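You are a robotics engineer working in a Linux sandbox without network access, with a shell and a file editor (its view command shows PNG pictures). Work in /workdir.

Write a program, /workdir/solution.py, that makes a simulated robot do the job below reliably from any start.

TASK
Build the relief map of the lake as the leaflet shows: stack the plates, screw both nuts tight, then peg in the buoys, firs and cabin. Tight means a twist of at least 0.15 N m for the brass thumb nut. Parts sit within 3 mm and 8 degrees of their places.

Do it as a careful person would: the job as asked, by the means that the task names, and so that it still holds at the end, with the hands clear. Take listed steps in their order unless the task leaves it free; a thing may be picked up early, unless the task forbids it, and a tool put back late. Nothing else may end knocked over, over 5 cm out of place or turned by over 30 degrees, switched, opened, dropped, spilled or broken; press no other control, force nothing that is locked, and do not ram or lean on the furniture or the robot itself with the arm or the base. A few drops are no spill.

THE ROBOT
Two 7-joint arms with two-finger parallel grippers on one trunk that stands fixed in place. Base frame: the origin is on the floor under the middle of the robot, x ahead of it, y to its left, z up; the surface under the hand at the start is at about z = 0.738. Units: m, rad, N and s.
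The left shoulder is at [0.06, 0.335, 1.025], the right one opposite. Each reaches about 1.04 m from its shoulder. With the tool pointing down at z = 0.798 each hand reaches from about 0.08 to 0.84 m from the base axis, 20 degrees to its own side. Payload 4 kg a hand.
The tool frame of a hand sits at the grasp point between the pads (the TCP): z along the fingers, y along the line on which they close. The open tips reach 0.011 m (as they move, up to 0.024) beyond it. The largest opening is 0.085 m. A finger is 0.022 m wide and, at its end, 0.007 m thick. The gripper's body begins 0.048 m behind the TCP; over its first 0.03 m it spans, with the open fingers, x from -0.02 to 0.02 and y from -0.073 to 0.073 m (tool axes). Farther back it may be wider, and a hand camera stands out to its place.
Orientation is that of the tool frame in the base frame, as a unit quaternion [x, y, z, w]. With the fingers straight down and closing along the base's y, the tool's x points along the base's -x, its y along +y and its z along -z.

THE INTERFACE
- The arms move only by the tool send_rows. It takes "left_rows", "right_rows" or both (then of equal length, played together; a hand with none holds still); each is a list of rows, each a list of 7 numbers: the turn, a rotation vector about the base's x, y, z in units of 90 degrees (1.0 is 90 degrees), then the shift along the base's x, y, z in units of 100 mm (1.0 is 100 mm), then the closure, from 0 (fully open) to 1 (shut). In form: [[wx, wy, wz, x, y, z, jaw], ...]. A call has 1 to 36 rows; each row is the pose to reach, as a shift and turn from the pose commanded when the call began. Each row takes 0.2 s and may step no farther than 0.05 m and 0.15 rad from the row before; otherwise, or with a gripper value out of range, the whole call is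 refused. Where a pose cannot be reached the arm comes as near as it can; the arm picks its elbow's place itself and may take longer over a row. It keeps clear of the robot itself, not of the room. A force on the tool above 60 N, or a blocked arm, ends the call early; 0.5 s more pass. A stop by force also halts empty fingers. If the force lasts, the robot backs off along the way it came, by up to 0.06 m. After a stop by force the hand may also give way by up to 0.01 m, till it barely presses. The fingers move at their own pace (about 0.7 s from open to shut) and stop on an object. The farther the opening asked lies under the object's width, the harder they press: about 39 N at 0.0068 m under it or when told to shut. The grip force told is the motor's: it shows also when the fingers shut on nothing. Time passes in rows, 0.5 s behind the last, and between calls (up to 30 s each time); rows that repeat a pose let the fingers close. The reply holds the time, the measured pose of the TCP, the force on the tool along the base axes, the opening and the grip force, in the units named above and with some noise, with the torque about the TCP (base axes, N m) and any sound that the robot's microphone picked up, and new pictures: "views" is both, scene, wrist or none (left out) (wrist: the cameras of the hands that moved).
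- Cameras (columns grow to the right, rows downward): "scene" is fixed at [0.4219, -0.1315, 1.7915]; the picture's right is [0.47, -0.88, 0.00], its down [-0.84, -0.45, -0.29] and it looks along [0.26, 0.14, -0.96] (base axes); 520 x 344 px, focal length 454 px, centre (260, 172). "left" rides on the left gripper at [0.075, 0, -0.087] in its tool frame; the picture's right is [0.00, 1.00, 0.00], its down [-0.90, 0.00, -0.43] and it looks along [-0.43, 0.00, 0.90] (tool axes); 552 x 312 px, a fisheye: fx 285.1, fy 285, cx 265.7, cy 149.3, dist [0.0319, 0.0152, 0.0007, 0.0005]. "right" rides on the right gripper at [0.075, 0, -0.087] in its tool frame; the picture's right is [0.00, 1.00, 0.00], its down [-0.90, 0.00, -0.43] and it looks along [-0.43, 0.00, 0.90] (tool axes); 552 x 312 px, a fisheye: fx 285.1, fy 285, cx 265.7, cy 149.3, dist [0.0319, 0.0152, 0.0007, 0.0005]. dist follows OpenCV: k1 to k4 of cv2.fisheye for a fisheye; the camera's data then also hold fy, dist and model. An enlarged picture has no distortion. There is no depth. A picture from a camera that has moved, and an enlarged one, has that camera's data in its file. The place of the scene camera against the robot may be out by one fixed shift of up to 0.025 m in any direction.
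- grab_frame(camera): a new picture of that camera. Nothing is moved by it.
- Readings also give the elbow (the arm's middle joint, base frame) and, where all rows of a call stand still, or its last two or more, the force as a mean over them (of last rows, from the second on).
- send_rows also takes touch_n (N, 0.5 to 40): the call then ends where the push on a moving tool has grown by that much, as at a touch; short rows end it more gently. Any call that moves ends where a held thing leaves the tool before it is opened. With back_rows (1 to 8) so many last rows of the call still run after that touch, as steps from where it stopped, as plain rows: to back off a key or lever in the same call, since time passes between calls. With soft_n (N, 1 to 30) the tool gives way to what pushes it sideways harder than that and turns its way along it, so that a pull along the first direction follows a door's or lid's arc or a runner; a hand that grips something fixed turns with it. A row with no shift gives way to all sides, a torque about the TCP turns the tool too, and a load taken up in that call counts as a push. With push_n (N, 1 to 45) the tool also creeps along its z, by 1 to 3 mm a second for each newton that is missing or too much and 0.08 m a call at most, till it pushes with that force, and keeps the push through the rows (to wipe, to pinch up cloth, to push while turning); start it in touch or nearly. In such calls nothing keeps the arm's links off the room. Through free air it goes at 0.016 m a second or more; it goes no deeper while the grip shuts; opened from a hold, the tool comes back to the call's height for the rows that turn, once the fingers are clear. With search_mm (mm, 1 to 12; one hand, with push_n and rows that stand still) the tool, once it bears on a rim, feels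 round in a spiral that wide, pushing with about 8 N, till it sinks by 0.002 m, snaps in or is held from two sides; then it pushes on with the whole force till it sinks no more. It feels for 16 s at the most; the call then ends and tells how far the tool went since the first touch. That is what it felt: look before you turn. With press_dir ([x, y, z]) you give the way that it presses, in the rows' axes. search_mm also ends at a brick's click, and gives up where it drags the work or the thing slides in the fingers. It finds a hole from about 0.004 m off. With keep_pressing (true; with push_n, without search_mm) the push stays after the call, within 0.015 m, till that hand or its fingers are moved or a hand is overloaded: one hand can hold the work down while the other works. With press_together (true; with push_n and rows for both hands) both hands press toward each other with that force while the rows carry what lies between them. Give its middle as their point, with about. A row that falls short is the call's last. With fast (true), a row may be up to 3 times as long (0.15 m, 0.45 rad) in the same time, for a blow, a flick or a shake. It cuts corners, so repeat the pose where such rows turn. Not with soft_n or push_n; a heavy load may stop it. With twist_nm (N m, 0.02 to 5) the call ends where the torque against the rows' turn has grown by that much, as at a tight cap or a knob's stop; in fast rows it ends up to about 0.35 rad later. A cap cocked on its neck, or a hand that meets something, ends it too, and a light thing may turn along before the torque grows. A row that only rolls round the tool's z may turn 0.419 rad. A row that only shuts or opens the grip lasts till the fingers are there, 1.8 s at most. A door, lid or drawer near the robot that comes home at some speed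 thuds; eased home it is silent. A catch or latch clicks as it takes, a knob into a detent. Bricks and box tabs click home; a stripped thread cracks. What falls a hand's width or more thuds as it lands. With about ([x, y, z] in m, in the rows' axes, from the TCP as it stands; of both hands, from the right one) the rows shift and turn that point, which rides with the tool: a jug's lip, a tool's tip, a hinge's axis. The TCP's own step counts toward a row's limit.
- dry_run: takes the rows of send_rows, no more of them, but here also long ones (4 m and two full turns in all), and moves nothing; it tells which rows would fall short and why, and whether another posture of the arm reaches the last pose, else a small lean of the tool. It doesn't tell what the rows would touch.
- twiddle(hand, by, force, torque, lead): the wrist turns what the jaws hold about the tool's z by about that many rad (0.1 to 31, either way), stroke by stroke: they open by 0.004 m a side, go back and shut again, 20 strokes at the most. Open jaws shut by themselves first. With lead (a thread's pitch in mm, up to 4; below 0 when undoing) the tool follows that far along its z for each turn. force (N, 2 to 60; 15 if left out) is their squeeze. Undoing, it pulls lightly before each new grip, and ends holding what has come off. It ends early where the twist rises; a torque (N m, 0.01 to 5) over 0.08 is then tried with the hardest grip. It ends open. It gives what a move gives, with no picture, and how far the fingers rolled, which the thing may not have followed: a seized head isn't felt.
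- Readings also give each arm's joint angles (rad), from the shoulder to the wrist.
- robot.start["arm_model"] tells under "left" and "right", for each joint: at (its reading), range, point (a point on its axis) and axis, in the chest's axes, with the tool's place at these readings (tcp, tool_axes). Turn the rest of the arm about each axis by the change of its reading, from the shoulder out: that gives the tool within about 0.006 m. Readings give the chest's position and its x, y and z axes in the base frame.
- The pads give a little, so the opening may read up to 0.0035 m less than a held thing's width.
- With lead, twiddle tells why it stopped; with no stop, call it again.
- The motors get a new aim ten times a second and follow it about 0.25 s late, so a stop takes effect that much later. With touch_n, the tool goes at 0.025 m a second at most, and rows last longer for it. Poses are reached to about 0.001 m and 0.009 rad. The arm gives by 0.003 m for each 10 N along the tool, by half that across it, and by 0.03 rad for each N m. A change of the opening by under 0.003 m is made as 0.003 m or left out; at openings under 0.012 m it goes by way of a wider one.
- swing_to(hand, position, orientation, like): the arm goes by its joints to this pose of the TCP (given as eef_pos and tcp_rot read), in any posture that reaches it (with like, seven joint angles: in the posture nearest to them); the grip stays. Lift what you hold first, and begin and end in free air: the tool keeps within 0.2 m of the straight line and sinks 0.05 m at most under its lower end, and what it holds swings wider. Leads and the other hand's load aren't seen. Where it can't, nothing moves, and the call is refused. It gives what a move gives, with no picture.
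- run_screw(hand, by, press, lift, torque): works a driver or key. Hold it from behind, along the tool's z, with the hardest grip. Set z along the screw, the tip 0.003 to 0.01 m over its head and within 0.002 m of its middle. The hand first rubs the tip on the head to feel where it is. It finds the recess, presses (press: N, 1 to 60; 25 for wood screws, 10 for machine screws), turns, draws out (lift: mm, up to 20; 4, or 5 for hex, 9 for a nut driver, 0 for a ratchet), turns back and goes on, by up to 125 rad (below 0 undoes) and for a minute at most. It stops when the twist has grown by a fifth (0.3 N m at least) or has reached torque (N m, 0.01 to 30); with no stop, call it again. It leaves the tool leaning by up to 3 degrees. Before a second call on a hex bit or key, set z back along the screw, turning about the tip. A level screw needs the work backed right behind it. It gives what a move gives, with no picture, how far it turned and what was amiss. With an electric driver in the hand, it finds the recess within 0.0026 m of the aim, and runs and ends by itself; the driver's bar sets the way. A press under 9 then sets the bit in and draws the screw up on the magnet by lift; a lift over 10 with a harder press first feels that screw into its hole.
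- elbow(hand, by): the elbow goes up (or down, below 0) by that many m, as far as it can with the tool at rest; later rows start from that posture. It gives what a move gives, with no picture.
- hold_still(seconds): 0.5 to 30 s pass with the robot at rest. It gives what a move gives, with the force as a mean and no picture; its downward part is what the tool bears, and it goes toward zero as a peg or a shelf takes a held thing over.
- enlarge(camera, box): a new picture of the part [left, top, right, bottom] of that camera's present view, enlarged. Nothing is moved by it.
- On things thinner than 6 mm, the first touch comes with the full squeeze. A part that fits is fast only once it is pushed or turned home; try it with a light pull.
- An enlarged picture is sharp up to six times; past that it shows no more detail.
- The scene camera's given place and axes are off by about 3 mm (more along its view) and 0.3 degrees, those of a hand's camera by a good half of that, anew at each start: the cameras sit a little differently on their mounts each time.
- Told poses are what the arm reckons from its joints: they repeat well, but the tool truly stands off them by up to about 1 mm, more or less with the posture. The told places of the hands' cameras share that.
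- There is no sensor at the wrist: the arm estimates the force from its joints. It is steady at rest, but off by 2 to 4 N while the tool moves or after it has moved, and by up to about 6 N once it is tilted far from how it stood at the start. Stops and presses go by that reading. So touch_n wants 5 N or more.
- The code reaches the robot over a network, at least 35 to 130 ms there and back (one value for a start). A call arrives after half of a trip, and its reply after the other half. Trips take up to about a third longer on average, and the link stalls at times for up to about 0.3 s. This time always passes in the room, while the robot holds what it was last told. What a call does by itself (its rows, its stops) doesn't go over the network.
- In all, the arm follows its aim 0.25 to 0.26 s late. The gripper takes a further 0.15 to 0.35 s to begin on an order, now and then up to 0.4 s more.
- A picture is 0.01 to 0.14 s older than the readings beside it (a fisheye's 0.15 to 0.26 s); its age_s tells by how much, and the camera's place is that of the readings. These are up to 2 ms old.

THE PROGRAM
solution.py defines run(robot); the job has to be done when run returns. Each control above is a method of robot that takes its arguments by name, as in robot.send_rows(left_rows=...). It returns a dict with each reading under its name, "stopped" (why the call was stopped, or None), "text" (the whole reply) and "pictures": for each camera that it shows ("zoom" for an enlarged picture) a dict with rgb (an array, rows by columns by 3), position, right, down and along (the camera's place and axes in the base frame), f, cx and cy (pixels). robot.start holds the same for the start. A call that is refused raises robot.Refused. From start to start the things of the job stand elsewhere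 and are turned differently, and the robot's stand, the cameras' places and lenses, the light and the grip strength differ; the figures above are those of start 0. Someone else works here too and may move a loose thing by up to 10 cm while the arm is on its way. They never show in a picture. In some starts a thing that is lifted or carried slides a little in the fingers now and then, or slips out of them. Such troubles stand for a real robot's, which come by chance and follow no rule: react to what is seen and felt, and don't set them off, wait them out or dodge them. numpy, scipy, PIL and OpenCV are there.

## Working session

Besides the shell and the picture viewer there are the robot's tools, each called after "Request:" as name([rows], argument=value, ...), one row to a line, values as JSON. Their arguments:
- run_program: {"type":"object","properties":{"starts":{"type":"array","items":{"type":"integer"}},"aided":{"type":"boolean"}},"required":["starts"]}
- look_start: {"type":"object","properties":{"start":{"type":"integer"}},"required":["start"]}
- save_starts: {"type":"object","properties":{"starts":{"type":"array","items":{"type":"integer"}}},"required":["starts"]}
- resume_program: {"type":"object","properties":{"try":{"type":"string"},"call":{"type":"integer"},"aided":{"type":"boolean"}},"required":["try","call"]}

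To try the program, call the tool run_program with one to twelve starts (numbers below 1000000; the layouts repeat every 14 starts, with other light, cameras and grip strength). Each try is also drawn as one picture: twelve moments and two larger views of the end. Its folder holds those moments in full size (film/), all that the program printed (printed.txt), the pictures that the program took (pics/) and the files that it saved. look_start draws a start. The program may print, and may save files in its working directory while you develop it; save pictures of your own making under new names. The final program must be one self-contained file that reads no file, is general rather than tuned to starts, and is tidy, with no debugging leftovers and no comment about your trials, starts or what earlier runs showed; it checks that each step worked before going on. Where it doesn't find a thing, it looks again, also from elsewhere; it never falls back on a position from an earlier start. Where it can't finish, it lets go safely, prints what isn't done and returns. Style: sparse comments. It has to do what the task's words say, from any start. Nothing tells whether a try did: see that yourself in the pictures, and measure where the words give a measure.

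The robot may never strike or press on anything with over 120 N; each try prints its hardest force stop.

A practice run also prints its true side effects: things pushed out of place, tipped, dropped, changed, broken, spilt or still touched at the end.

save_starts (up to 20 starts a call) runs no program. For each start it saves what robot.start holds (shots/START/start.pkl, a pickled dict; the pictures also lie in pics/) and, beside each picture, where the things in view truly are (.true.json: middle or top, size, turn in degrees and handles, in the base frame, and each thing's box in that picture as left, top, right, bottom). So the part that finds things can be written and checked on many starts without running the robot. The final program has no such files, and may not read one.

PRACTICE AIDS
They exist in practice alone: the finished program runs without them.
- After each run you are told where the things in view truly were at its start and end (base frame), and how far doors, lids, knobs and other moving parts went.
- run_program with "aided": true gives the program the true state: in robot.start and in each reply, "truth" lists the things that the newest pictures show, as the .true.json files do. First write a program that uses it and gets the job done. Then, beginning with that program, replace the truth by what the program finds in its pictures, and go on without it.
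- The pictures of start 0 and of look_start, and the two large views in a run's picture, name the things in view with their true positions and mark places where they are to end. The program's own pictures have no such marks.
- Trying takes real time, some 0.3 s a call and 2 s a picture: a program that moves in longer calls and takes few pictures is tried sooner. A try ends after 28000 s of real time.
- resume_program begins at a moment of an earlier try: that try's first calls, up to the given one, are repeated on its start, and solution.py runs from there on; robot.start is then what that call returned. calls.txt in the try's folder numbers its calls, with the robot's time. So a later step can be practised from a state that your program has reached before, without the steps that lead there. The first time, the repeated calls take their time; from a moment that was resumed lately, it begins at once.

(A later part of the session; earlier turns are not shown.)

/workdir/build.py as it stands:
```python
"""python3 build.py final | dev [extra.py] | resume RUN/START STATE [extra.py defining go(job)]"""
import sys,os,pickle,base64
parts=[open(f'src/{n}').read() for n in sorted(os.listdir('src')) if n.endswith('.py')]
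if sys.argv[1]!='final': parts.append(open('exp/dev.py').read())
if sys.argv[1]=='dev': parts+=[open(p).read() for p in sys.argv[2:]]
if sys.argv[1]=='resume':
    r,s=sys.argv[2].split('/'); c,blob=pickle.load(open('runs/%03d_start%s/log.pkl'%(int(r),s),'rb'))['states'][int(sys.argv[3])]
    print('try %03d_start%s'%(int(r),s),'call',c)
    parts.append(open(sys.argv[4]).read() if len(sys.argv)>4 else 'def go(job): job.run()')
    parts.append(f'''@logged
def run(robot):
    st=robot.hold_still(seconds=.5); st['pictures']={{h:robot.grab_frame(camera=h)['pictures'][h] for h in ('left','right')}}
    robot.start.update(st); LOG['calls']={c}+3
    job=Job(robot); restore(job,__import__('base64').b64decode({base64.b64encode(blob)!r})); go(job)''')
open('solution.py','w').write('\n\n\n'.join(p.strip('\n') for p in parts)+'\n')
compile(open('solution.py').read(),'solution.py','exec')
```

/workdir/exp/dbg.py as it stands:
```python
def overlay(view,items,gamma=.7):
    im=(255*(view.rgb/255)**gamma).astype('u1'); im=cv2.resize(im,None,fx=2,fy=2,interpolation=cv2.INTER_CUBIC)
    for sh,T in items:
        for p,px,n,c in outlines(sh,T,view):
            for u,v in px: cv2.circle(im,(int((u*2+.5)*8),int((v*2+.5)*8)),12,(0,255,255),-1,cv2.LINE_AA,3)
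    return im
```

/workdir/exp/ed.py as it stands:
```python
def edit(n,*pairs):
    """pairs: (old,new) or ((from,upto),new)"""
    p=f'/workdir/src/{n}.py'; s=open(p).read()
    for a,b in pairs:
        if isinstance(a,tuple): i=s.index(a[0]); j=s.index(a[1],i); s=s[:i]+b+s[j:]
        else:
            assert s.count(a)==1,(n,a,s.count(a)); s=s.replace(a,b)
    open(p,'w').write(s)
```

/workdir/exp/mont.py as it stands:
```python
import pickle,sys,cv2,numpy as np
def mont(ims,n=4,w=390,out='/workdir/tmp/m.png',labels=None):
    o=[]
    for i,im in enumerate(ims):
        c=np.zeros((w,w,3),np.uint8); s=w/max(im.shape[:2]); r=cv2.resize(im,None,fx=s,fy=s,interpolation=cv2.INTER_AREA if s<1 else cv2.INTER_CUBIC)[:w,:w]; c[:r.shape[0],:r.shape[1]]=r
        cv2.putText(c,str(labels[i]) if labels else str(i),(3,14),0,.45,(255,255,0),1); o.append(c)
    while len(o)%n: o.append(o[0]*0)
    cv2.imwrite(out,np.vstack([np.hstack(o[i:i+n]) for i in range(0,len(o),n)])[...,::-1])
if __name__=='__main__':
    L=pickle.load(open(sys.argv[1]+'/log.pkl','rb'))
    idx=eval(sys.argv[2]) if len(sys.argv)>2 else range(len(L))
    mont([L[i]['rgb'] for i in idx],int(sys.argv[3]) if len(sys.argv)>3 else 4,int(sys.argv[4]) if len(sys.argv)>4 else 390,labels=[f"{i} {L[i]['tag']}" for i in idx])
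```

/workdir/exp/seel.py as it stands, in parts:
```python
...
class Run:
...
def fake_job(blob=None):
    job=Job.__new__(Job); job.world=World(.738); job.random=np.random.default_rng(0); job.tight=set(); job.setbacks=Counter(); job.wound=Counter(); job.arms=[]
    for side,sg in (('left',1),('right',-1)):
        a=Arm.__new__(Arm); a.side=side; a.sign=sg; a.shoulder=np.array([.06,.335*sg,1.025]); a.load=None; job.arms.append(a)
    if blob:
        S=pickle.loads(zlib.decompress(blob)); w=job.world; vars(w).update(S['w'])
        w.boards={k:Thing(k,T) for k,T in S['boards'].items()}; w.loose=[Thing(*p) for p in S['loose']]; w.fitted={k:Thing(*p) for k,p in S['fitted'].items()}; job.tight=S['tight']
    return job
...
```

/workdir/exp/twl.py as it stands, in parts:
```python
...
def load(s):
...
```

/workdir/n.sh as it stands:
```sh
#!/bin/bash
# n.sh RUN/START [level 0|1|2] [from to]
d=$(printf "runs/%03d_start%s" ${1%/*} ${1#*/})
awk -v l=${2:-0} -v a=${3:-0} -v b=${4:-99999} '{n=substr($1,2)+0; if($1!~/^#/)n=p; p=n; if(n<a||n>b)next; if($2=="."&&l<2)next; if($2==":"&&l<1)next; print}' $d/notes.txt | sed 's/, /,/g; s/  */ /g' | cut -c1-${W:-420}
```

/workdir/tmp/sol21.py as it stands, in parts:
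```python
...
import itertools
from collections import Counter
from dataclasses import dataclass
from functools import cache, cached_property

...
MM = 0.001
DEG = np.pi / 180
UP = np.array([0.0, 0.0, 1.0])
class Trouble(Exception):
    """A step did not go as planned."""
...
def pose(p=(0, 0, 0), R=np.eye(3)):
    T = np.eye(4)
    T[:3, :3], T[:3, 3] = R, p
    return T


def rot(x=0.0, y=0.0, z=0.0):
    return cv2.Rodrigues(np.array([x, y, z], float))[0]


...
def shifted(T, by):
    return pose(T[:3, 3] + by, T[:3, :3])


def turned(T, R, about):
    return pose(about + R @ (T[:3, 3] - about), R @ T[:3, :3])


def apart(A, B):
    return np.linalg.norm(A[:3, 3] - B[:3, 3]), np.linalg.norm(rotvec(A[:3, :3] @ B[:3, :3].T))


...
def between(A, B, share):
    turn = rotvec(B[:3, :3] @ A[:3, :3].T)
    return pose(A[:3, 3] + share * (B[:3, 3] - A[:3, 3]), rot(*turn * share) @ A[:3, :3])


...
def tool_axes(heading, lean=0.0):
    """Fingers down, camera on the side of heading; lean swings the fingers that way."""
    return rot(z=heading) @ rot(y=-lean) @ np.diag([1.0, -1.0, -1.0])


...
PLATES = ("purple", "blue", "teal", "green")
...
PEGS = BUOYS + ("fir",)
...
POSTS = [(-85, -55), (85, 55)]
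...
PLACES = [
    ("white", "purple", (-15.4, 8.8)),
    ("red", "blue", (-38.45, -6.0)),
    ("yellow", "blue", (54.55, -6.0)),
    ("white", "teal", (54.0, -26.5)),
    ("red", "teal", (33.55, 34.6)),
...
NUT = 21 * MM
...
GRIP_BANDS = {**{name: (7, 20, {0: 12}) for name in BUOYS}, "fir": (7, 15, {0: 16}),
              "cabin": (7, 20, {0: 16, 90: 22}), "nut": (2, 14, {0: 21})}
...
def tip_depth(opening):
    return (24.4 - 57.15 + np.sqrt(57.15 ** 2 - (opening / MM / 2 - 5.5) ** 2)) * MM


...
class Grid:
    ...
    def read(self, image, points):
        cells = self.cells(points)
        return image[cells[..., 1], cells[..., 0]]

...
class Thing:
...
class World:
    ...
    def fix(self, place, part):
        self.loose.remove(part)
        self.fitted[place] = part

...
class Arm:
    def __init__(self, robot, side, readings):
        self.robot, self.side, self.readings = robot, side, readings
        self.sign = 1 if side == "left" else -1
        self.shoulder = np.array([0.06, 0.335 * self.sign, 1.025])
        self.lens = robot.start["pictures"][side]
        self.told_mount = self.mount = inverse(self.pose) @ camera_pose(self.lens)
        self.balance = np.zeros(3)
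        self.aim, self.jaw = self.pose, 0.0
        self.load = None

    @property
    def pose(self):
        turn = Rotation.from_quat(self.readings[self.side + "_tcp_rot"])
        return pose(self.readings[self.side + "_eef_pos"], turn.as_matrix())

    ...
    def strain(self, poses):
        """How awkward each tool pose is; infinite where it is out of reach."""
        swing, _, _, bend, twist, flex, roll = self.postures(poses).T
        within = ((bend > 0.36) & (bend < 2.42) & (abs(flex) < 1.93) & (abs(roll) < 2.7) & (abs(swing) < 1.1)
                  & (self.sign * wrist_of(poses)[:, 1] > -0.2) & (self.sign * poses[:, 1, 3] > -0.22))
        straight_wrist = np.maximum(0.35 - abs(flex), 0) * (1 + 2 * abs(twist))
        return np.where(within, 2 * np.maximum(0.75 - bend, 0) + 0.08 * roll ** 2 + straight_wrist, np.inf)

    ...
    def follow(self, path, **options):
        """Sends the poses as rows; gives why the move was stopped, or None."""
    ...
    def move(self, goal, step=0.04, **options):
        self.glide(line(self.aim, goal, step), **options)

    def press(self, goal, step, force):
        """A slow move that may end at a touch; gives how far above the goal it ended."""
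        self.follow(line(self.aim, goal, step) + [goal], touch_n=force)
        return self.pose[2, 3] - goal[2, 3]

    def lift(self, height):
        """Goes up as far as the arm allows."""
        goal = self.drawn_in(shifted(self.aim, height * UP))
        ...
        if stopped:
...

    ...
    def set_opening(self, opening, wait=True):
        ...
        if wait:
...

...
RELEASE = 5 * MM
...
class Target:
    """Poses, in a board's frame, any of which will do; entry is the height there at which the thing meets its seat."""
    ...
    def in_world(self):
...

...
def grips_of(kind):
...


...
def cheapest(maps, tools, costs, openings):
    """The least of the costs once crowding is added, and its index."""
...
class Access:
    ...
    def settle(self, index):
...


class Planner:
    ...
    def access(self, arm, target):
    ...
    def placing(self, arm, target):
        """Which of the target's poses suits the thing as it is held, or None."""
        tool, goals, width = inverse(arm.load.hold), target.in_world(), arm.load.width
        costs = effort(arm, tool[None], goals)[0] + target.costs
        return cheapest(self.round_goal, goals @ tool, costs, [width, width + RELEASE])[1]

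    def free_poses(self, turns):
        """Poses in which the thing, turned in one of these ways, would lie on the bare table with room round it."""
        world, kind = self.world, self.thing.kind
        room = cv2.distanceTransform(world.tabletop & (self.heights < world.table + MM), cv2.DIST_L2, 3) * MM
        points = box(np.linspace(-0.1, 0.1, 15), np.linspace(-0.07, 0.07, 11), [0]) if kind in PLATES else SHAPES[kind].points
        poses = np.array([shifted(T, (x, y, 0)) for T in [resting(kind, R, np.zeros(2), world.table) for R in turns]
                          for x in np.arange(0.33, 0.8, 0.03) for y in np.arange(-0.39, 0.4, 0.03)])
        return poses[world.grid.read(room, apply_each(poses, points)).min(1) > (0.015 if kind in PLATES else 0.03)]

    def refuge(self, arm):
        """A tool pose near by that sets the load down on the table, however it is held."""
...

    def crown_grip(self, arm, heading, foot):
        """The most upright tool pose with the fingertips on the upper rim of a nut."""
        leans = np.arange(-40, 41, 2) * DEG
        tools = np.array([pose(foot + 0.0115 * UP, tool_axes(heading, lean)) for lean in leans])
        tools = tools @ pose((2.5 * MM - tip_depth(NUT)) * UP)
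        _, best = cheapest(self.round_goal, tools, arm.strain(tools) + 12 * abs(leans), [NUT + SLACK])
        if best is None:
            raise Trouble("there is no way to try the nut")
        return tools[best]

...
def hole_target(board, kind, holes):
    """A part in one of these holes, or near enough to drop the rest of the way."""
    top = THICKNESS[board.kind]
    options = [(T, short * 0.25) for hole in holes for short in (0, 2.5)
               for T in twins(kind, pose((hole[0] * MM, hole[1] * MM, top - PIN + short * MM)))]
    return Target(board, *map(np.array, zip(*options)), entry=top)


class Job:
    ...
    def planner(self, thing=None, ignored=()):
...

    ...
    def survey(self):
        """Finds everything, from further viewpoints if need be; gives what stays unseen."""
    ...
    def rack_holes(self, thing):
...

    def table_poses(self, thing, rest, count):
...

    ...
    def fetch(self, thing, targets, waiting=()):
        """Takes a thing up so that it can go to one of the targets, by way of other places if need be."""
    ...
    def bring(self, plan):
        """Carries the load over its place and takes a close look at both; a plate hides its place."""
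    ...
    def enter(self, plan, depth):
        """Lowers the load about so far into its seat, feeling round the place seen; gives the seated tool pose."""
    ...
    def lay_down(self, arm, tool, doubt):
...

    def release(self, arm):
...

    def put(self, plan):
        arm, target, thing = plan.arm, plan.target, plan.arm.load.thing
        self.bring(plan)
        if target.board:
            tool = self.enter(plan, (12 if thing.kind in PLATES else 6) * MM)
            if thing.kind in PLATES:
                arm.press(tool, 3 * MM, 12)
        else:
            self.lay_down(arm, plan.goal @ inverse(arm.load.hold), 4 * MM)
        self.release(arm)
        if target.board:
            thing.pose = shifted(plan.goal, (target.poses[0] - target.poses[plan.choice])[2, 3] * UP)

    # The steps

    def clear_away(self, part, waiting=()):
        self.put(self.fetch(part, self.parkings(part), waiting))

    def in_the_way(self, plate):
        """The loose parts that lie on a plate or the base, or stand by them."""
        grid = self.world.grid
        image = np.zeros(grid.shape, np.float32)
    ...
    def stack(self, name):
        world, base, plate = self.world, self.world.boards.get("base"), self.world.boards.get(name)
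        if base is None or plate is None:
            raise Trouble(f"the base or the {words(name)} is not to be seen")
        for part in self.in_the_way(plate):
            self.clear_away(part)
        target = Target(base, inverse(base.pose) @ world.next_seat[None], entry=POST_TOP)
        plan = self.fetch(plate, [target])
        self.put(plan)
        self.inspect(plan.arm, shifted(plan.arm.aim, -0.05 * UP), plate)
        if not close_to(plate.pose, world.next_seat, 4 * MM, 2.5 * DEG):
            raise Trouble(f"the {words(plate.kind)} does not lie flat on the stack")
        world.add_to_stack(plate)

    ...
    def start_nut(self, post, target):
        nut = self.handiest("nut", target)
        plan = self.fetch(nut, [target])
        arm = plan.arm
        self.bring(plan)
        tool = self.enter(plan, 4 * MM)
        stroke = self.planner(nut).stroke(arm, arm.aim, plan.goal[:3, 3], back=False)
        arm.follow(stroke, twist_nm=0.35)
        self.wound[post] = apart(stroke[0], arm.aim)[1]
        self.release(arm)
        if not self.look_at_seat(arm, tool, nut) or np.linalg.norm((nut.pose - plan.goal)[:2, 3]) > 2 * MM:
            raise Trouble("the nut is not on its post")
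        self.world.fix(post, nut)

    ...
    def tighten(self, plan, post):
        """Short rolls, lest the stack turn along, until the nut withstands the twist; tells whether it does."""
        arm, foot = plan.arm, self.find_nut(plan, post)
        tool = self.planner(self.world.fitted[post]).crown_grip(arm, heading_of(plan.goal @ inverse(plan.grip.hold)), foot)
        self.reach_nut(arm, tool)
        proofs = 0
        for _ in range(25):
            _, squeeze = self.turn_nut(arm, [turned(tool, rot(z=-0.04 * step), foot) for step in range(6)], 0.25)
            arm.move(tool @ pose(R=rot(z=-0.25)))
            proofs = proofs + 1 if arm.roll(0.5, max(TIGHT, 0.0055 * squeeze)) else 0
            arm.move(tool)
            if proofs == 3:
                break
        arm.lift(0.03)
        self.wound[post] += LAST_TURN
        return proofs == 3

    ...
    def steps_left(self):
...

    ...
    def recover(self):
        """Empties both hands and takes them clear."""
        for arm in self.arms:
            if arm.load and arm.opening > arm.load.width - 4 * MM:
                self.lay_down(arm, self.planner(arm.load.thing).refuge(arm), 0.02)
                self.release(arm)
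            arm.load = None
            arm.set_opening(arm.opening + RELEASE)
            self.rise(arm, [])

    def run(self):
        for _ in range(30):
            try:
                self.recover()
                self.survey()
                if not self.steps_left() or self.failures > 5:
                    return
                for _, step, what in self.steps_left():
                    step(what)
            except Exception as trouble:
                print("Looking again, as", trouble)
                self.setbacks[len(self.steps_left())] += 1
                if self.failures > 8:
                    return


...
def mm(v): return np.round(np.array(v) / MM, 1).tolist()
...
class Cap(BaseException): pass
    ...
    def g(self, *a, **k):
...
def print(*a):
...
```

```bash
cd /workdir && W=170 ./n.sh 24/47 2 452 470 | grep -v JOINTS; W=170 ./n.sh 18/2 2 249 258 | grep -v JOINTS | grep -v ": fit"
```

```text
#452 . r rows5 t 731.6 [569.5,46.0,772.6] F [-2.1,-1.0,2.2] T [0.26,-0.25,-0.26] w 12.0 40.3 
#453 . r rows2 t 733.0 [568.7,45.6,770.7] F [-0.9,0.2,-1.1] T [0.15,-0.23,-0.13] w 16.7 0.1 
#454 . r rows1 t 733.9 [569.6,45.6,772.8] F [-1.2,-0.2,-1.2] T [0.13,-0.27,-0.23] w 16.7 0.1 
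#455 . r rows2 t 735.5 [569.5,45.2,772.3] F [-1.3,0.5,-0.8] T [0.05,-0.23,-0.14] w 11.6 41.0 
#456 . r rows5 t 737.0 [568.8,46.4,772.3] F [-1.3,1.3,1.4] T [0.16,-0.39,-0.06] w 11.6 40.7 
#457 . r rows2 t 738.4 [568.8,46.3,772.2] F [-1.5,1.2,0.6] T [0.17,-0.38,-0.06] w 16.3 0.1 
#458 . r rows1 t 739.1 [569.2,45.9,772.4] F [-0.6,-0.2,0.2] T [0.45,-0.12,-0.03] w 16.3 0.0 
#459 . r rows2 t 740.5 [569.3,45.7,772.5] F [-0.5,-0.1,0.4] T [0.44,-0.13,-0.03] w 11.6 40.5 
#460 . r rows5 t 742.1 [569.3,46.4,772.2] F [-1.1,-0.8,1.0] T [0.17,-0.06,-0.22] w 11.6 41.2 
#461 . r rows2 t 743.4 [569.2,45.9,771.3] F [-0.7,-0.1,0.9] T [0.07,-0.11,-0.18] w 16.3 0.0 
#462 . r rows1 t 744.2 [569.4,45.5,773.0] F [-0.5,-0.3,0.0] T [0.17,-0.17,-0.27] w 16.3 0.0 
#463 . r rows2 t 745.6 [569.5,45.4,773.0] F [-0.5,-0.1,0.5] T [0.16,-0.16,-0.28] w 0.0 32.4 
#464 . r rows2 t 747.1 [569.5,45.4,773.0] F [-0.5,-0.1,0.4] T [0.16,-0.16,-0.28] w 30.0 0.1 
#465 . r rows7 t 749.1 [569.8,45.4,832.9] F [-1.1,0.7,-1.2] T [-0.05,0.07,-0.13] w 30.0 0.0 
#466 . r rows8 t 751.3 [570.2,2.1,816.9] F [-2.4,1.5,0.7] T [-0.2,-0.24,-0.12] w 20.7 0.0 
#467 . r rows15 t 754.9 [570.1,1.9,772.3] F [-1.2,-0.6,0.4] T [-0.01,-0.17,0.04] w 20.7 0.1 
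#468 . r rows2 t 756.5 [570.1,1.9,772.3] F [-1.2,-0.5,0.4] T [-0.03,-0.19,0.03] w 0.0 33.2 
#468 run:2028 run:2063 go:2055 IndexError('list index out of range')
#249 . l rows7 t 523.7 [555.8,29.8,838.3] F [0.8,1.2,-0.2] T [-0.02,0.17,-0.1] w 11.9 21.8 
#250 . l rows15 {'touch_n': 12} t 527.3 [555.8,29.6,794.2] F [-0.7,0.3,-0.3] T [-0.04,-0.14,-0.17] w 11.9 22.2 
#252 . l rows13 {'touch_n': 10} t 530.6 [556.2,29.3,785.0] F [0.1,-0.2,0.4] T [0.14,-0.02,-0.08] w 11.9 21.8 
#252 press 0.0012 10 = 0.0002 0s
#254 . l rows2 t 532.2 [556.3,29.3,785.1] F [0.0,-0.2,0.6] T [0.13,-0.04,-0.08] w 16.9 0.1 
#255 . l rows11 t 534.9 [555.9,29.6,835.1] F [0.0,-0.5,-0.8] T [0.14,-0.13,-0.28] w 16.9 0.0 
#255 : state 13
#255 CLEAR_AWAY fir@[656,-155,756]tilt105
#255 TROUBLE there is no way to grip the fir
#255 RECOVER
#256 . l rows2 t 566.3 [555.9,29.6,835.1] F [0.0,-0.4,-0.6] T [0.12,-0.15,-0.28] w 21.6 0.0 
#257 . r rows2 t 567.3 [300.2,-420.2,1029.9] F [0.1,-1.1,-0.5] T [0.09,-0.15,-0.07] w 85.3 0.0 
#257 : state 14
#258 . l rows17 t 571.3 [560.1,300.5,1069.6] F [0.5,-1.3,1.1] T [0.34,-0.17,-0.23] w 85.3 0.0 
```

```bash
cd /workdir; cat > tmp/a.py <<'E'
exec(open('/workdir/exp/seel.py').read())
for R in ('21/49','21/52','21/46','21/44','21/42'):
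    r=Run(R); job=next(j for j in (fake_job(b) for c,b in r.L['states']) if len(j.world.stack)==5); w=job.world
    for post in POSTS:
        n=next(p for p in w.loose if p.kind=='nut'); n.pose=w.boards['base'].pose@pose(np.r_[post,44]*MM); w.fix(post,n)
    w.loose=[]; out=[]
    for place in PLACES:
        kind,plate,hole=place; t=hole_target(w.boards[plate],kind,[hole]); t0=Target(t.board,t.poses[t.costs==0],entry=t.entry)
        p=Thing(kind,pose((.4,.1,w.table))); w.loose=[p]; P=job.planner(p); G=np.array([g.cost for g in grips_of(kind)[0]]); res=[]
        for tt in (t,t0):
            best=np.inf
            for arm in job.arms:
                A=P.access(arm,tt); b=A.bounds+G
                for i in np.argsort(b):
                    if b[i]>=best: break
                    best=min(best,G[i]+A.settle(i))
            res.append(best)
        out.append('%.1f/%.1f'%tuple(res)); p.pose=t.in_world()[0]; w.fix(place,p)
    print(R,*out)
E
python3 tmp/a.py
```

```text
21/49 1.7/1.9 0.9/0.9 2.2/inf 2.4/inf 1.3/1.3 1.0/1.0 1.9/2.0 1.3/1.3 0.9/0.9 0.4/0.4
21/52 1.9/2.0 1.0/1.0 2.1/inf 2.4/inf 1.4/1.4 1.3/1.3 1.6/1.6 1.3/1.3 1.0/1.0 0.4/0.4
21/46 1.5/1.7 0.9/0.9 1.7/3.0 1.5/2.6 1.4/1.4 0.9/0.9 1.7/1.7 1.1/1.1 0.8/0.8 0.3/0.3
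21/44 1.6/1.6 0.9/0.9 2.2/3.8 1.9/3.2 1.4/1.4 1.0/1.0 1.8/1.8 1.3/1.3 0.8/0.8 0.4/0.4
21/42 1.4/1.4 0.9/0.9 2.1/inf 2.1/3.6 1.4/1.4 1.1/1.1 1.5/1.6 1.3/1.3 1.0/1.0 0.3/0.3
```

```bash
cd /workdir && cat > tmp/e.py <<'E'
exec(open('exp/ed.py').read())
edit('g_job',('(T, short * 0.25) for hole in holes for short in (0, 2.5)','(T, short ** 2 / 2) for hole in holes for short in ((0,) if board.kind == "rack" else (0, 1, 2.2))'))
E
python3 tmp/e.py; sed -i 's/t.poses\[t.costs==0\],entry/t.poses[t.costs<1],t.costs[t.costs<1],entry/' tmp/a.py; python3 tmp/a.py
```

```text
21/49 1.9/1.9 0.9/0.9 3.9/3.9 3.6/3.6 1.3/1.3 1.0/1.0 1.9/1.9 1.3/1.3 0.9/0.9 0.4/0.4
21/52 2.0/2.0 1.0/1.0 2.8/2.8 3.2/3.2 1.4/1.4 1.3/1.3 1.6/1.6 1.3/1.3 1.0/1.0 0.4/0.4
21/46 1.7/1.7 0.9/0.9 2.4/2.4 2.3/2.3 1.4/1.4 0.9/0.9 1.7/1.7 1.1/1.1 0.8/0.8 0.3/0.3
21/44 1.6/1.6 0.9/0.9 2.8/2.8 2.7/2.7 1.4/1.4 1.0/1.0 1.8/1.8 1.3/1.3 0.8/0.8 0.4/0.4
21/42 1.4/1.4 0.9/0.9 2.6/2.6 3.0/3.0 1.4/1.4 1.1/1.1 1.6/1.6 1.3/1.3 1.0/1.0 0.3/0.3
```

```bash
cd /workdir && cat > tmp/e.py <<'E'
exec(open('exp/ed.py').read())
edit('a_head',('from collections import Counter\n','from collections import Counter\nfrom contextlib import suppress\n'))
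edit('e_arm',
 ('        self.load = None\n','        self.load = None\n        self.whim = 0.0\n'),
 ('"""How awkward each tool pose is; infinite where it is out of reach."""','"""How awkward each tool pose is; infinite where it is out of reach. A whim favours some other heading."""'),
 ('        return np.where(within, 2 * np.maximum(0.75 - bend, 0) + 0.08 * roll ** 2 + straight_wrist, np.inf)',
  '        rolled = 0.08 * roll ** 2 + self.whim * (1 + np.cos(2 * roll + 40 * self.whim))\n        return np.where(within, 2 * np.maximum(0.75 - bend, 0) + rolled + straight_wrist, np.inf)'))
edit('f_plan',
 ('return cheapest(self.round_goal, goals @ tool, costs,','return cheapest(self.round_goal, pose(1.5 * MM * UP) @ goals @ tool, costs,'),
 ('np.arange(-0.39, 0.4, 0.03)','np.arange(-0.48, 0.5, 0.03)'),
 (('        """The most upright tool pose with the fingertips','        _, best = cheapest(self.round_goal, tools, arm.strain(tools) + 12'),
 '''        """The most upright tool pose that has a nut on its axis, with the pads as deep as the plate allows."""
        leans = np.arange(-30, 31, 2) * DEG
        top, tips = GRIP_BANDS["nut"][1] * MM, (2 + 14 * abs(np.sin(leans))) * MM
        tools = np.array([pose(foot + (top + tip) / 2 * UP, tool_axes(heading, lean)) @ pose(((top - tip) / 2 - tip_depth(NUT)) * UP)
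                          for lean, tip in zip(leans, tips)])
'''),('def crown_grip','def rolling_grip'))
edit('g_job',('.crown_grip(','.rolling_grip('),
 ('self.enter(plan, 4 * MM)','self.enter(plan, 3 * MM)'),
 (('    def put(self','    # The steps'),'''    def put(self, plan):
        """A peg is pressed home before it is let go, as it may bounce out of its hole."""
        arm, target, thing = plan.arm, plan.target, plan.arm.load.thing
        self.bring(plan)
        if not target.board:
            self.lay_down(arm, plan.goal @ inverse(arm.load.hold), 4 * MM)
            return self.release(arm)
        tool = self.enter(plan, (12 if thing.kind in PLATES else 5.5) * MM)
        rest = (target.poses[0] - target.poses[plan.choice])[2, 3] * UP
        if thing.kind in PLATES:
            arm.press(tool, 3 * MM, 12)
        else:
            arm.press(shifted(tool, rest - MM * UP), MM, 7)
        self.release(arm)
        thing.pose = shifted(plan.goal, rest)

'''),
 ('''        target = Target(base, inverse''','''        if apart(plate.pose, base.pose)[0] < 0.18 and plate.pose[2, 3] > world.table + 4 * MM:
            self.put(self.fetch(plate, [Target(None, self.table_poses(plate, np.eye(3), 400))]))
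        target = Target(base, inverse'''),
 ('refuge(arm), 0.02)','refuge(arm), 0.02 if self.failures < 3 else 0.06)'),
 (('    def run(self):','def run(robot)'),'''    def give_up(self):
        """Lowers whatever is still held until it rests, and lets go of it."""
        for arm in self.arms:
            with suppress(Trouble):
                if arm.load:
                    arm.press(shifted(arm.aim, (self.world.table - arm.aim[2, 3]) * UP), 2 * MM, 7)
                    self.release(arm)

    def run(self):
        for _ in range(30):
            try:
                self.recover()
                self.survey()
                if not self.steps_left() or self.failures > 5:
                    break
                for _, step, what in self.steps_left():
                    for arm in self.arms:
                        arm.whim = self.random.uniform(0, 0.7) if self.failures > 1 else 0.0
                    step(what)
            except Exception as trouble:
                print("Looking again, as", trouble)
                self.setbacks[len(self.steps_left())] += 1
                if self.failures > 8:
                    break
        self.give_up()


'''))
E
python3 tmp/e.py; cat > exp/r6.py <<'E'
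CAP=1900
RES=Counter()
def cycles(job,arm,p,tool):
    rng=job.random; W=.016 if p.kind=='fir' else .012
    arm.move(tool,.005,touch_n=12)
    for n in range(160):
        v='ABCD'[n%4]; d=rng.normal(0,.5,2)
        arm.set_opening(0)
        if abs(arm.opening-W)>.003: break
        T=shifted(tool,3*MM*UP); T2=turned(shifted(tool,np.r_[d,-2.5 if v=='D' else -.8]*MM),rot(*rng.normal(0,1*DEG,2)),p.pose[:3,3]+.004*UP)
        arm.follow([T,T,between(T,T2,.6),T2]+[shifted(T2,MM*UP*(v=='C'))]); last=(p.kind,v,d.round(1).tolist(),arm.readings[arm.side+'_wrist_force'],mm(arm.pose[2,3]-tool[2,3])); RES[v]+=1
        if v=='B': arm.set_opening(W+.8*MM)
        arm.set_opening(W+RELEASE); arm.aim=arm.aim; arm.follow([tool])
    else: n=None
    arm.set_opening(W+RELEASE); arm.lift(.06)
    if n is not None: print('EJECT',last if n else 'first'); raise Trouble('ejected')
@logged
def run(robot):
    job=Job(robot); w=job.world
    try:
      for k in range(30):
        try:
            job.recover(); job.survey()
            if k<4:
              for p in [p for p in w.loose if not p.upright][:3]: job.clear_away(p)
            for p in sorted([p for p in w.loose if p.kind in PEGS and p.upright],key=lambda p:abs(p.pose[0,3]-.55)+job.random.random()*.2)[:3]:
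                plan=job.fetch(p,[hole_target(w.boards['rack'],p.kind,job.rack_holes(p))]); job.put(plan)
                cycles(job,plan.arm,p,shifted(plan.arm.aim,-.049*UP))
        except Exception as e: print('Looking',e)
    finally: print(dict(RES))
E
python3 build.py dev exp/r6.py
```

```text
(no output)
```

Request:
run_program(starts=[44,48,52,43,58,53])

```text
start 44: the program ran to its end; ended at 1901 s after 1323 calls; force stops 0; side effects: relief white4 is still touched; picture: runs/025_start44/film.png
truly, at the start (base frame, m): purple contour plate middle [0.765, 0.38, 0.749], turned -93.0 degrees; blue contour plate middle [0.558, -0.143, 0.749], turned -62.0 degrees; teal contour plate middle [0.456, 0.39, 0.749], turned -112.0 degrees; green contour plate middle [0.762, -0.125, 0.749], turned -92.0 degrees; red buoy peg middle [0.708, 0.457, 0.77], turned 108.0 degrees; red buoy peg middle [0.616, -0.222, 0.77], turned 72.0 degrees; yellow buoy peg middle [0.77, -0.048, 0.77], turned 60.0 degrees; yellow buoy peg middle [0.624, 0.058, 0.762], turned 148.0 degrees; white buoy peg middle [0.668, 0.261, 0.762], turned -52.0 degrees; white buoy peg middle [0.935, 0.406, 0.762], turned -50.0 degrees; little fir middle [0.672, -0.147, 0.753], turned -55.0 degrees; little fir middle [0.515, 0.033, 0.771], turned -50.0 degrees; little fir middle [0.614, 0.387, 0.764], turned -126.0 degrees; little cabin middle [0.709, 0.343, 0.767], turned -6.0 degrees; brass thumb nut middle [0.668, -0.303, 0.752], turned -89.0 degrees; brass thumb nut middle [0.453, -0.309, 0.752], turned 44.0 degrees
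truly, at the end (base frame, m): purple contour plate middle [0.765, 0.38, 0.749], turned -93.0 degrees; blue contour plate middle [0.558, -0.143, 0.749], turned -62.0 degrees; teal contour plate middle [0.456, 0.39, 0.749], turned -112.0 degrees; green contour plate middle [0.762, -0.125, 0.749], turned -92.0 degrees; red buoy peg middle [0.708, 0.457, 0.77], turned 108.0 degrees; red buoy peg middle [0.616, -0.222, 0.77], turned 72.0 degrees; yellow buoy peg middle [0.77, -0.048, 0.77], turned 60.0 degrees; yellow buoy peg middle [0.624, 0.058, 0.762], turned 148.0 degrees; white buoy peg middle [0.573, 0.109, 0.769], turned -69.0 degrees; white buoy peg middle [0.935, 0.406, 0.762], turned -50.0 degrees; little fir middle [0.361, 0.18, 0.764], turned 51.0 degrees; little fir middle [0.513, 0.029, 0.771], turned -75.0 degrees; little fir middle [0.614, 0.387, 0.764], turned -126.0 degrees; little cabin middle [0.709, 0.343, 0.767], turned -6.0 degrees; brass thumb nut middle [0.668, -0.303, 0.752], turned -89.0 degrees; brass thumb nut middle [0.453, -0.309, 0.752], turned 44.0 degrees
EJECT ('white', 'C', [0.8, -0.4], [0.0, -0.2, -0.1], 0.4)
{'A': 70, 'B': 70, 'C': 70, 'D': 69}
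('time') or 0) > LOG['t0'] + CAP: raise Cap('time cap')
                                               ^^^^^^^^^^^^^^^^^^^^^
<run_path>.Cap: time cap

start 48: the program ran to its end; ended at 1902 s after 1248 calls; force stops 0; side effects: relief holder is still touched; picture: runs/025_start48/film.png
truly, at the start (base frame, m): purple contour plate middle [0.773, 0.389, 0.746], turned -87.0 degrees; blue contour plate middle [0.565, -0.111, 0.746], turned -89.0 degrees; teal contour plate middle [0.556, 0.382, 0.746], turned -87.0 degrees; green contour plate middle [0.735, -0.117, 0.746], turned -87.0 degrees; red buoy peg middle [0.601, 0.473, 0.767], turned 18.0 degrees; red buoy peg middle [0.766, 0.257, 0.759], turned -115.0 degrees; yellow buoy peg middle [0.74, 0.006, 0.759], turned -58.0 degrees; yellow buoy peg middle [0.393, 0.254, 0.759], turned 37.0 degrees; white buoy peg middle [0.709, -0.292, 0.759], turned -178.0 degrees; white buoy peg middle [0.662, 0.418, 0.759], turned 147.0 degrees; little fir middle [0.82, 0.033, 0.761], turned -69.0 degrees; little fir middle [0.455, -0.201, 0.749], turned 116.0 degrees; little fir middle [0.623, -0.244, 0.761], turned 88.0 degrees; little cabin middle [0.751, 0.47, 0.763], turned 166.0 degrees; brass thumb nut middle [0.845, -0.176, 0.749], turned 101.0 degrees; brass thumb nut middle [0.712, -0.334, 0.749], turned 112.0 degrees
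truly, at the end (base frame, m): purple contour plate middle [0.773, 0.389, 0.746], turned -87.0 degrees; blue contour plate middle [0.569, -0.111, 0.746], turned -88.0 degrees; teal contour plate middle [0.556, 0.382, 0.746], turned -87.0 degrees; green contour plate middle [0.735, -0.117, 0.746], turned -87.0 degrees; red buoy peg middle [0.587, 0.128, 0.766], turned -11.0 degrees; red buoy peg middle [0.766, 0.257, 0.759], turned -115.0 degrees; yellow buoy peg middle [0.74, 0.006, 0.759], turned -58.0 degrees; yellow buoy peg middle [0.393, 0.254, 0.759], turned 37.0 degrees; white buoy peg middle [0.709, -0.292, 0.759], turned -178.0 degrees; white buoy peg middle [0.662, 0.418, 0.759], turned 147.0 degrees; little fir middle [0.82, 0.033, 0.761], turned -69.0 degrees; little fir middle [0.57, -0.33, 0.761], turned -72.0 degrees; little fir middle [0.493, -0.133, 0.753], turned 155.0 degrees; little cabin middle [0.751, 0.47, 0.763], turned 166.0 degrees; brass thumb nut middle [0.845, -0.176, 0.749], turned 101.0 degrees; brass thumb nut middle [0.712, -0.334, 0.749], turned 112.0 degrees
EJECT ('fir', 'C', [0.2, -0.4], [-0.1, 1.0, 2.5], -0.9)
{'A': 59, 'B': 59, 'C': 59, 'D': 58}
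('time') or 0) > LOG['t0'] + CAP: raise Cap('time cap')
                                               ^^^^^^^^^^^^^^^^^^^^^
<run_path>.Cap: time cap

start 52: the program ran to its end; ended at 1901 s after 1315 calls; force stops 0; side effects: relief fir7 is still touched; picture: runs/025_start52/film.png
truly, at the start (base frame, m): purple contour plate middle [0.786, 0.292, 0.749], turned -88.0 degrees; blue contour plate middle [0.572, -0.25, 0.749], turned -93.0 degrees; teal contour plate middle [0.585, 0.283, 0.749], turned -116.0 degrees; green contour plate middle [0.787, -0.286, 0.749], turned -175.0 degrees; red buoy peg middle [0.795, 0.377, 0.77], turned -16.0 degrees; red buoy peg middle [0.851, 0.047, 0.762], turned 127.0 degrees; yellow buoy peg middle [0.685, 0.256, 0.762], turned -35.0 degrees; yellow buoy peg middle [0.616, 0.259, 0.77], turned 60.0 degrees; white buoy peg middle [0.65, -0.057, 0.762], turned -148.0 degrees; white buoy peg middle [0.46, 0.245, 0.762], turned -169.0 degrees; little fir middle [0.67, 0.303, 0.772], turned 90.0 degrees; little fir middle [0.604, -0.345, 0.772], turned 180.0 degrees; little fir middle [0.464, 0.101, 0.764], turned 156.0 degrees; little cabin middle [0.661, -0.192, 0.757], turned 170.0 degrees; brass thumb nut middle [0.689, -0.453, 0.752], turned 113.0 degrees; brass thumb nut middle [0.555, -0.396, 0.752], turned -102.0 degrees
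truly, at the end (base frame, m): purple contour plate middle [0.786, 0.292, 0.749], turned -88.0 degrees; blue contour plate middle [0.572, -0.25, 0.749], turned -93.0 degrees; teal contour plate middle [0.585, 0.283, 0.749], turned -116.0 degrees; green contour plate middle [0.787, -0.286, 0.749], turned -175.0 degrees; red buoy peg middle [0.795, 0.377, 0.77], turned -16.0 degrees; yellow buoy peg middle [0.685, 0.256, 0.762], turned -35.0 degrees; yellow buoy peg middle [0.655, 0.042, 0.765], turned -147.0 degrees; white buoy peg middle [0.671, -0.06, 0.754], turned -31.0 degrees; white buoy peg middle [0.46, 0.245, 0.762], turned -169.0 degrees; little fir middle [0.67, 0.303, 0.772], turned 90.0 degrees; little fir middle [0.599, -0.072, 0.771], turned -146.0 degrees; little fir middle [0.671, -0.03, 0.753], turned -1.0 degrees; little cabin middle [0.63, -0.48, 0.759], turned 165.0 degrees; brass thumb nut middle [0.689, -0.453, 0.752], turned 113.0 degrees; brass thumb nut middle [0.555, -0.396, 0.752], turned -102.0 degrees; peg board middle [0.623, 0.011, 0.752], turned -91.0 degrees
EJECT ('fir', 'B', [0.3, 0.5], [0.4, 0.0, 1.4], -0.1)
EJECT ('yellow', 'B', [0.3, -0.2], [0.0, 0.6, 0.3], -0.7)
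{'A': 64, 'B': 64, 'C': 62, 'D': 61}
('time') or 0) > LOG['t0'] + CAP: raise Cap('time cap')
                                               ^^^^^^^^^^^^^^^^^^^^^
<run_path>.Cap: time cap

start 43: the program ran to its end; ended at 1901 s after 1239 calls; force stops 0; side effects: none; picture: runs/025_start43/film.png
truly, at the start (base frame, m): purple contour plate middle [0.773, 0.362, 0.745], turned -94.0 degrees; blue contour plate middle [0.455, -0.16, 0.745], turned 17.0 degrees; teal contour plate middle [0.536, 0.373, 0.745], turned -102.0 degrees; green contour plate middle [0.766, -0.132, 0.745], turned -79.0 degrees; red buoy peg middle [0.827, 0.122, 0.758], turned -87.0 degrees; red buoy peg middle [0.537, 0.364, 0.747], turned -177.0 degrees; yellow buoy peg middle [0.631, 0.316, 0.747], turned -95.0 degrees; yellow buoy peg middle [0.831, -0.205, 0.766], turned -88.0 degrees; white buoy peg middle [0.573, 0.243, 0.747], turned 161.0 degrees; white buoy peg middle [0.581, 0.303, 0.766], turned -172.0 degrees; little fir middle [0.623, 0.109, 0.76], turned -56.0 degrees; little fir middle [0.621, -0.097, 0.76], turned -121.0 degrees; little fir middle [0.633, -0.034, 0.76], turned 80.0 degrees; little cabin middle [0.516, -0.143, 0.762], turned -106.0 degrees; brass thumb nut middle [0.674, -0.325, 0.748], turned -103.0 degrees; brass thumb nut middle [0.617, -0.295, 0.748], turned -115.0 degrees
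truly, at the end (base frame, m): purple contour plate middle [0.773, 0.362, 0.745], turned -94.0 degrees; blue contour plate middle [0.455, -0.16, 0.745], turned 17.0 degrees; teal contour plate middle [0.536, 0.373, 0.745], turned -102.0 degrees; green contour plate middle [0.766, -0.132, 0.745], turned -79.0 degrees; red buoy peg middle [0.827, 0.122, 0.758], turned -87.0 degrees; red buoy peg middle [0.5, 0.133, 0.765], turned 166.0 degrees; yellow buoy peg middle [0.54, -0.479, 0.758], turned -167.0 degrees; yellow buoy peg middle [0.831, -0.205, 0.766], turned -88.0 degrees; white buoy peg middle [0.661, 0.421, 0.758], turned 81.0 degrees; white buoy peg middle [0.51, -0.029, 0.758], turned 151.0 degrees; little fir middle [0.538, 0.117, 0.767], turned -67.0 degrees; little fir middle [0.621, -0.097, 0.76], turned -121.0 degrees; little fir middle [0.633, -0.034, 0.76], turned 80.0 degrees; little cabin middle [0.516, -0.143, 0.762], turned -106.0 degrees; brass thumb nut middle [0.674, -0.325, 0.748], turned -103.0 degrees; brass thumb nut middle [0.617, -0.295, 0.748], turned -115.0 degrees
{'A': 62, 'B': 62, 'C': 62, 'D': 61}
('time') or 0) > LOG['t0'] + CAP: raise Cap('time cap')
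                                               ^^^^^^^^^^^^^^^^^^^^^
<run_path>.Cap: time cap

start 58: the program ran to its end; ended at 1902 s after 1264 calls; force stops 0; side effects: none; picture: runs/025_start58/film.png
truly, at the start (base frame, m): purple contour plate middle [0.765, 0.38, 0.736], turned -93.0 degrees; blue contour plate middle [0.558, -0.143, 0.736], turned -62.0 degrees; teal contour plate middle [0.456, 0.39, 0.736], turned -112.0 degrees; green contour plate middle [0.762, -0.125, 0.736], turned -92.0 degrees; red buoy peg middle [0.708, 0.457, 0.757], turned 108.0 degrees; red buoy peg middle [0.616, -0.222, 0.757], turned 72.0 degrees; yellow buoy peg middle [0.77, -0.048, 0.757], turned 60.0 degrees; yellow buoy peg middle [0.624, 0.058, 0.749], turned 148.0 degrees; white buoy peg middle [0.668, 0.261, 0.749], turned -52.0 degrees; white buoy peg middle [0.935, 0.406, 0.749], turned -50.0 degrees; little fir middle [0.672, -0.147, 0.74], turned -55.0 degrees; little fir middle [0.515, 0.033, 0.758], turned -50.0 degrees; little fir middle [0.614, 0.387, 0.751], turned -126.0 degrees; little cabin middle [0.709, 0.343, 0.753], turned -6.0 degrees; brass thumb nut middle [0.668, -0.303, 0.739], turned -89.0 degrees; brass thumb nut middle [0.453, -0.309, 0.739], turned 44.0 degrees
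truly, at the end (base frame, m): purple contour plate middle [0.765, 0.38, 0.736], turned -93.0 degrees; blue contour plate middle [0.558, -0.143, 0.736], turned -62.0 degrees; teal contour plate middle [0.456, 0.39, 0.736], turned -112.0 degrees; green contour plate middle [0.762, -0.125, 0.736], turned -92.0 degrees; red buoy peg middle [0.708, 0.457, 0.757], turned 108.0 degrees; red buoy peg middle [0.533, 0.159, 0.756], turned 106.0 degrees; yellow buoy peg middle [0.77, -0.048, 0.757], turned 60.0 degrees; yellow buoy peg middle [0.624, 0.058, 0.749], turned 148.0 degrees; white buoy peg middle [0.668, 0.261, 0.749], turned -52.0 degrees; white buoy peg middle [0.935, 0.406, 0.749], turned -50.0 degrees; little fir middle [0.691, -0.48, 0.751], turned -1.0 degrees; little fir middle [0.529, 0.075, 0.758], turned -77.0 degrees; little fir middle [0.614, 0.387, 0.751], turned -126.0 degrees; little cabin middle [0.709, 0.343, 0.753], turned -6.0 degrees; brass thumb nut middle [0.668, -0.303, 0.739], turned -89.0 degrees; brass thumb nut middle [0.453, -0.309, 0.739], turned 44.0 degrees
EJECT ('fir', 'B', [0.1, -0.5], [1.4, 0.0, 2.7], 0.4)
{'A': 66, 'B': 65, 'C': 64, 'D': 64}
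('time') or 0) > LOG['t0'] + CAP: raise Cap('time cap')
                                               ^^^^^^^^^^^^^^^^^^^^^
<run_path>.Cap: time cap

start 53: the program ran to its end; ended at 1901 s after 1321 calls; force stops 0; side effects: none; picture: runs/025_start53/film.png
truly, at the start (base frame, m): purple contour plate middle [0.741, 0.312, 0.737], turned -100.0 degrees; blue contour plate middle [0.571, -0.248, 0.737], turned -89.0 degrees; teal contour plate middle [0.492, 0.258, 0.737], turned -166.0 degrees; green contour plate middle [0.732, -0.241, 0.737], turned -90.0 degrees; red buoy peg middle [0.611, -0.122, 0.739], turned -1.0 degrees; red buoy peg middle [0.503, 0.096, 0.75], turned 152.0 degrees; yellow buoy peg middle [0.621, -0.103, 0.75], turned 102.0 degrees; yellow buoy peg middle [0.605, -0.28, 0.758], turned 56.0 degrees; white buoy peg middle [0.478, 0.054, 0.75], turned -4.0 degrees; white buoy peg middle [0.578, 0.314, 0.758], turned -63.0 degrees; little fir middle [0.69, 0.275, 0.76], turned -138.0 degrees; little fir middle [0.732, -0.26, 0.74], turned 127.0 degrees; little fir middle [0.716, -0.105, 0.752], turned -149.0 degrees; little cabin middle [0.561, 0.165, 0.747], turned -119.0 degrees; brass thumb nut middle [0.442, -0.324, 0.74], turned -14.0 degrees; brass thumb nut middle [0.743, -0.489, 0.74], turned -58.0 degrees
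truly, at the end (base frame, m): purple contour plate middle [0.741, 0.312, 0.737], turned -100.0 degrees; blue contour plate middle [0.571, -0.248, 0.737], turned -89.0 degrees; teal contour plate middle [0.492, 0.258, 0.737], turned -166.0 degrees; green contour plate middle [0.732, -0.241, 0.737], turned -90.0 degrees; red buoy peg middle [0.585, 0.115, 0.757], turned 24.0 degrees; red buoy peg middle [0.592, -0.052, 0.757], turned 137.0 degrees; yellow buoy peg middle [0.621, -0.103, 0.75], turned 102.0 degrees; yellow buoy peg middle [0.48, 0.0, 0.75], turned 87.0 degrees; white buoy peg middle [0.478, 0.054, 0.75], turned -4.0 degrees; white buoy peg middle [0.631, 0.033, 0.757], turned -89.0 degrees; little fir middle [0.69, 0.275, 0.76], turned -138.0 degrees; little fir middle [0.691, -0.48, 0.752], turned 175.0 degrees; little fir middle [0.716, -0.105, 0.752], turned -149.0 degrees; little cabin middle [0.561, 0.165, 0.747], turned -119.0 degrees; brass thumb nut middle [0.442, -0.324, 0.74], turned -14.0 degrees; brass thumb nut middle [0.743, -0.489, 0.74], turned -58.0 degrees
EJECT ('red', 'D', [0.5, -0.1], [1.8, -2.0, 2.6], -0.7)
{'A': 66, 'B': 66, 'C': 65, 'D': 65}
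('time') or 0) > LOG['t0'] + CAP: raise Cap('time cap')
                                               ^^^^^^^^^^^^^^^^^^^^^
<run_path>.Cap: time cap
```

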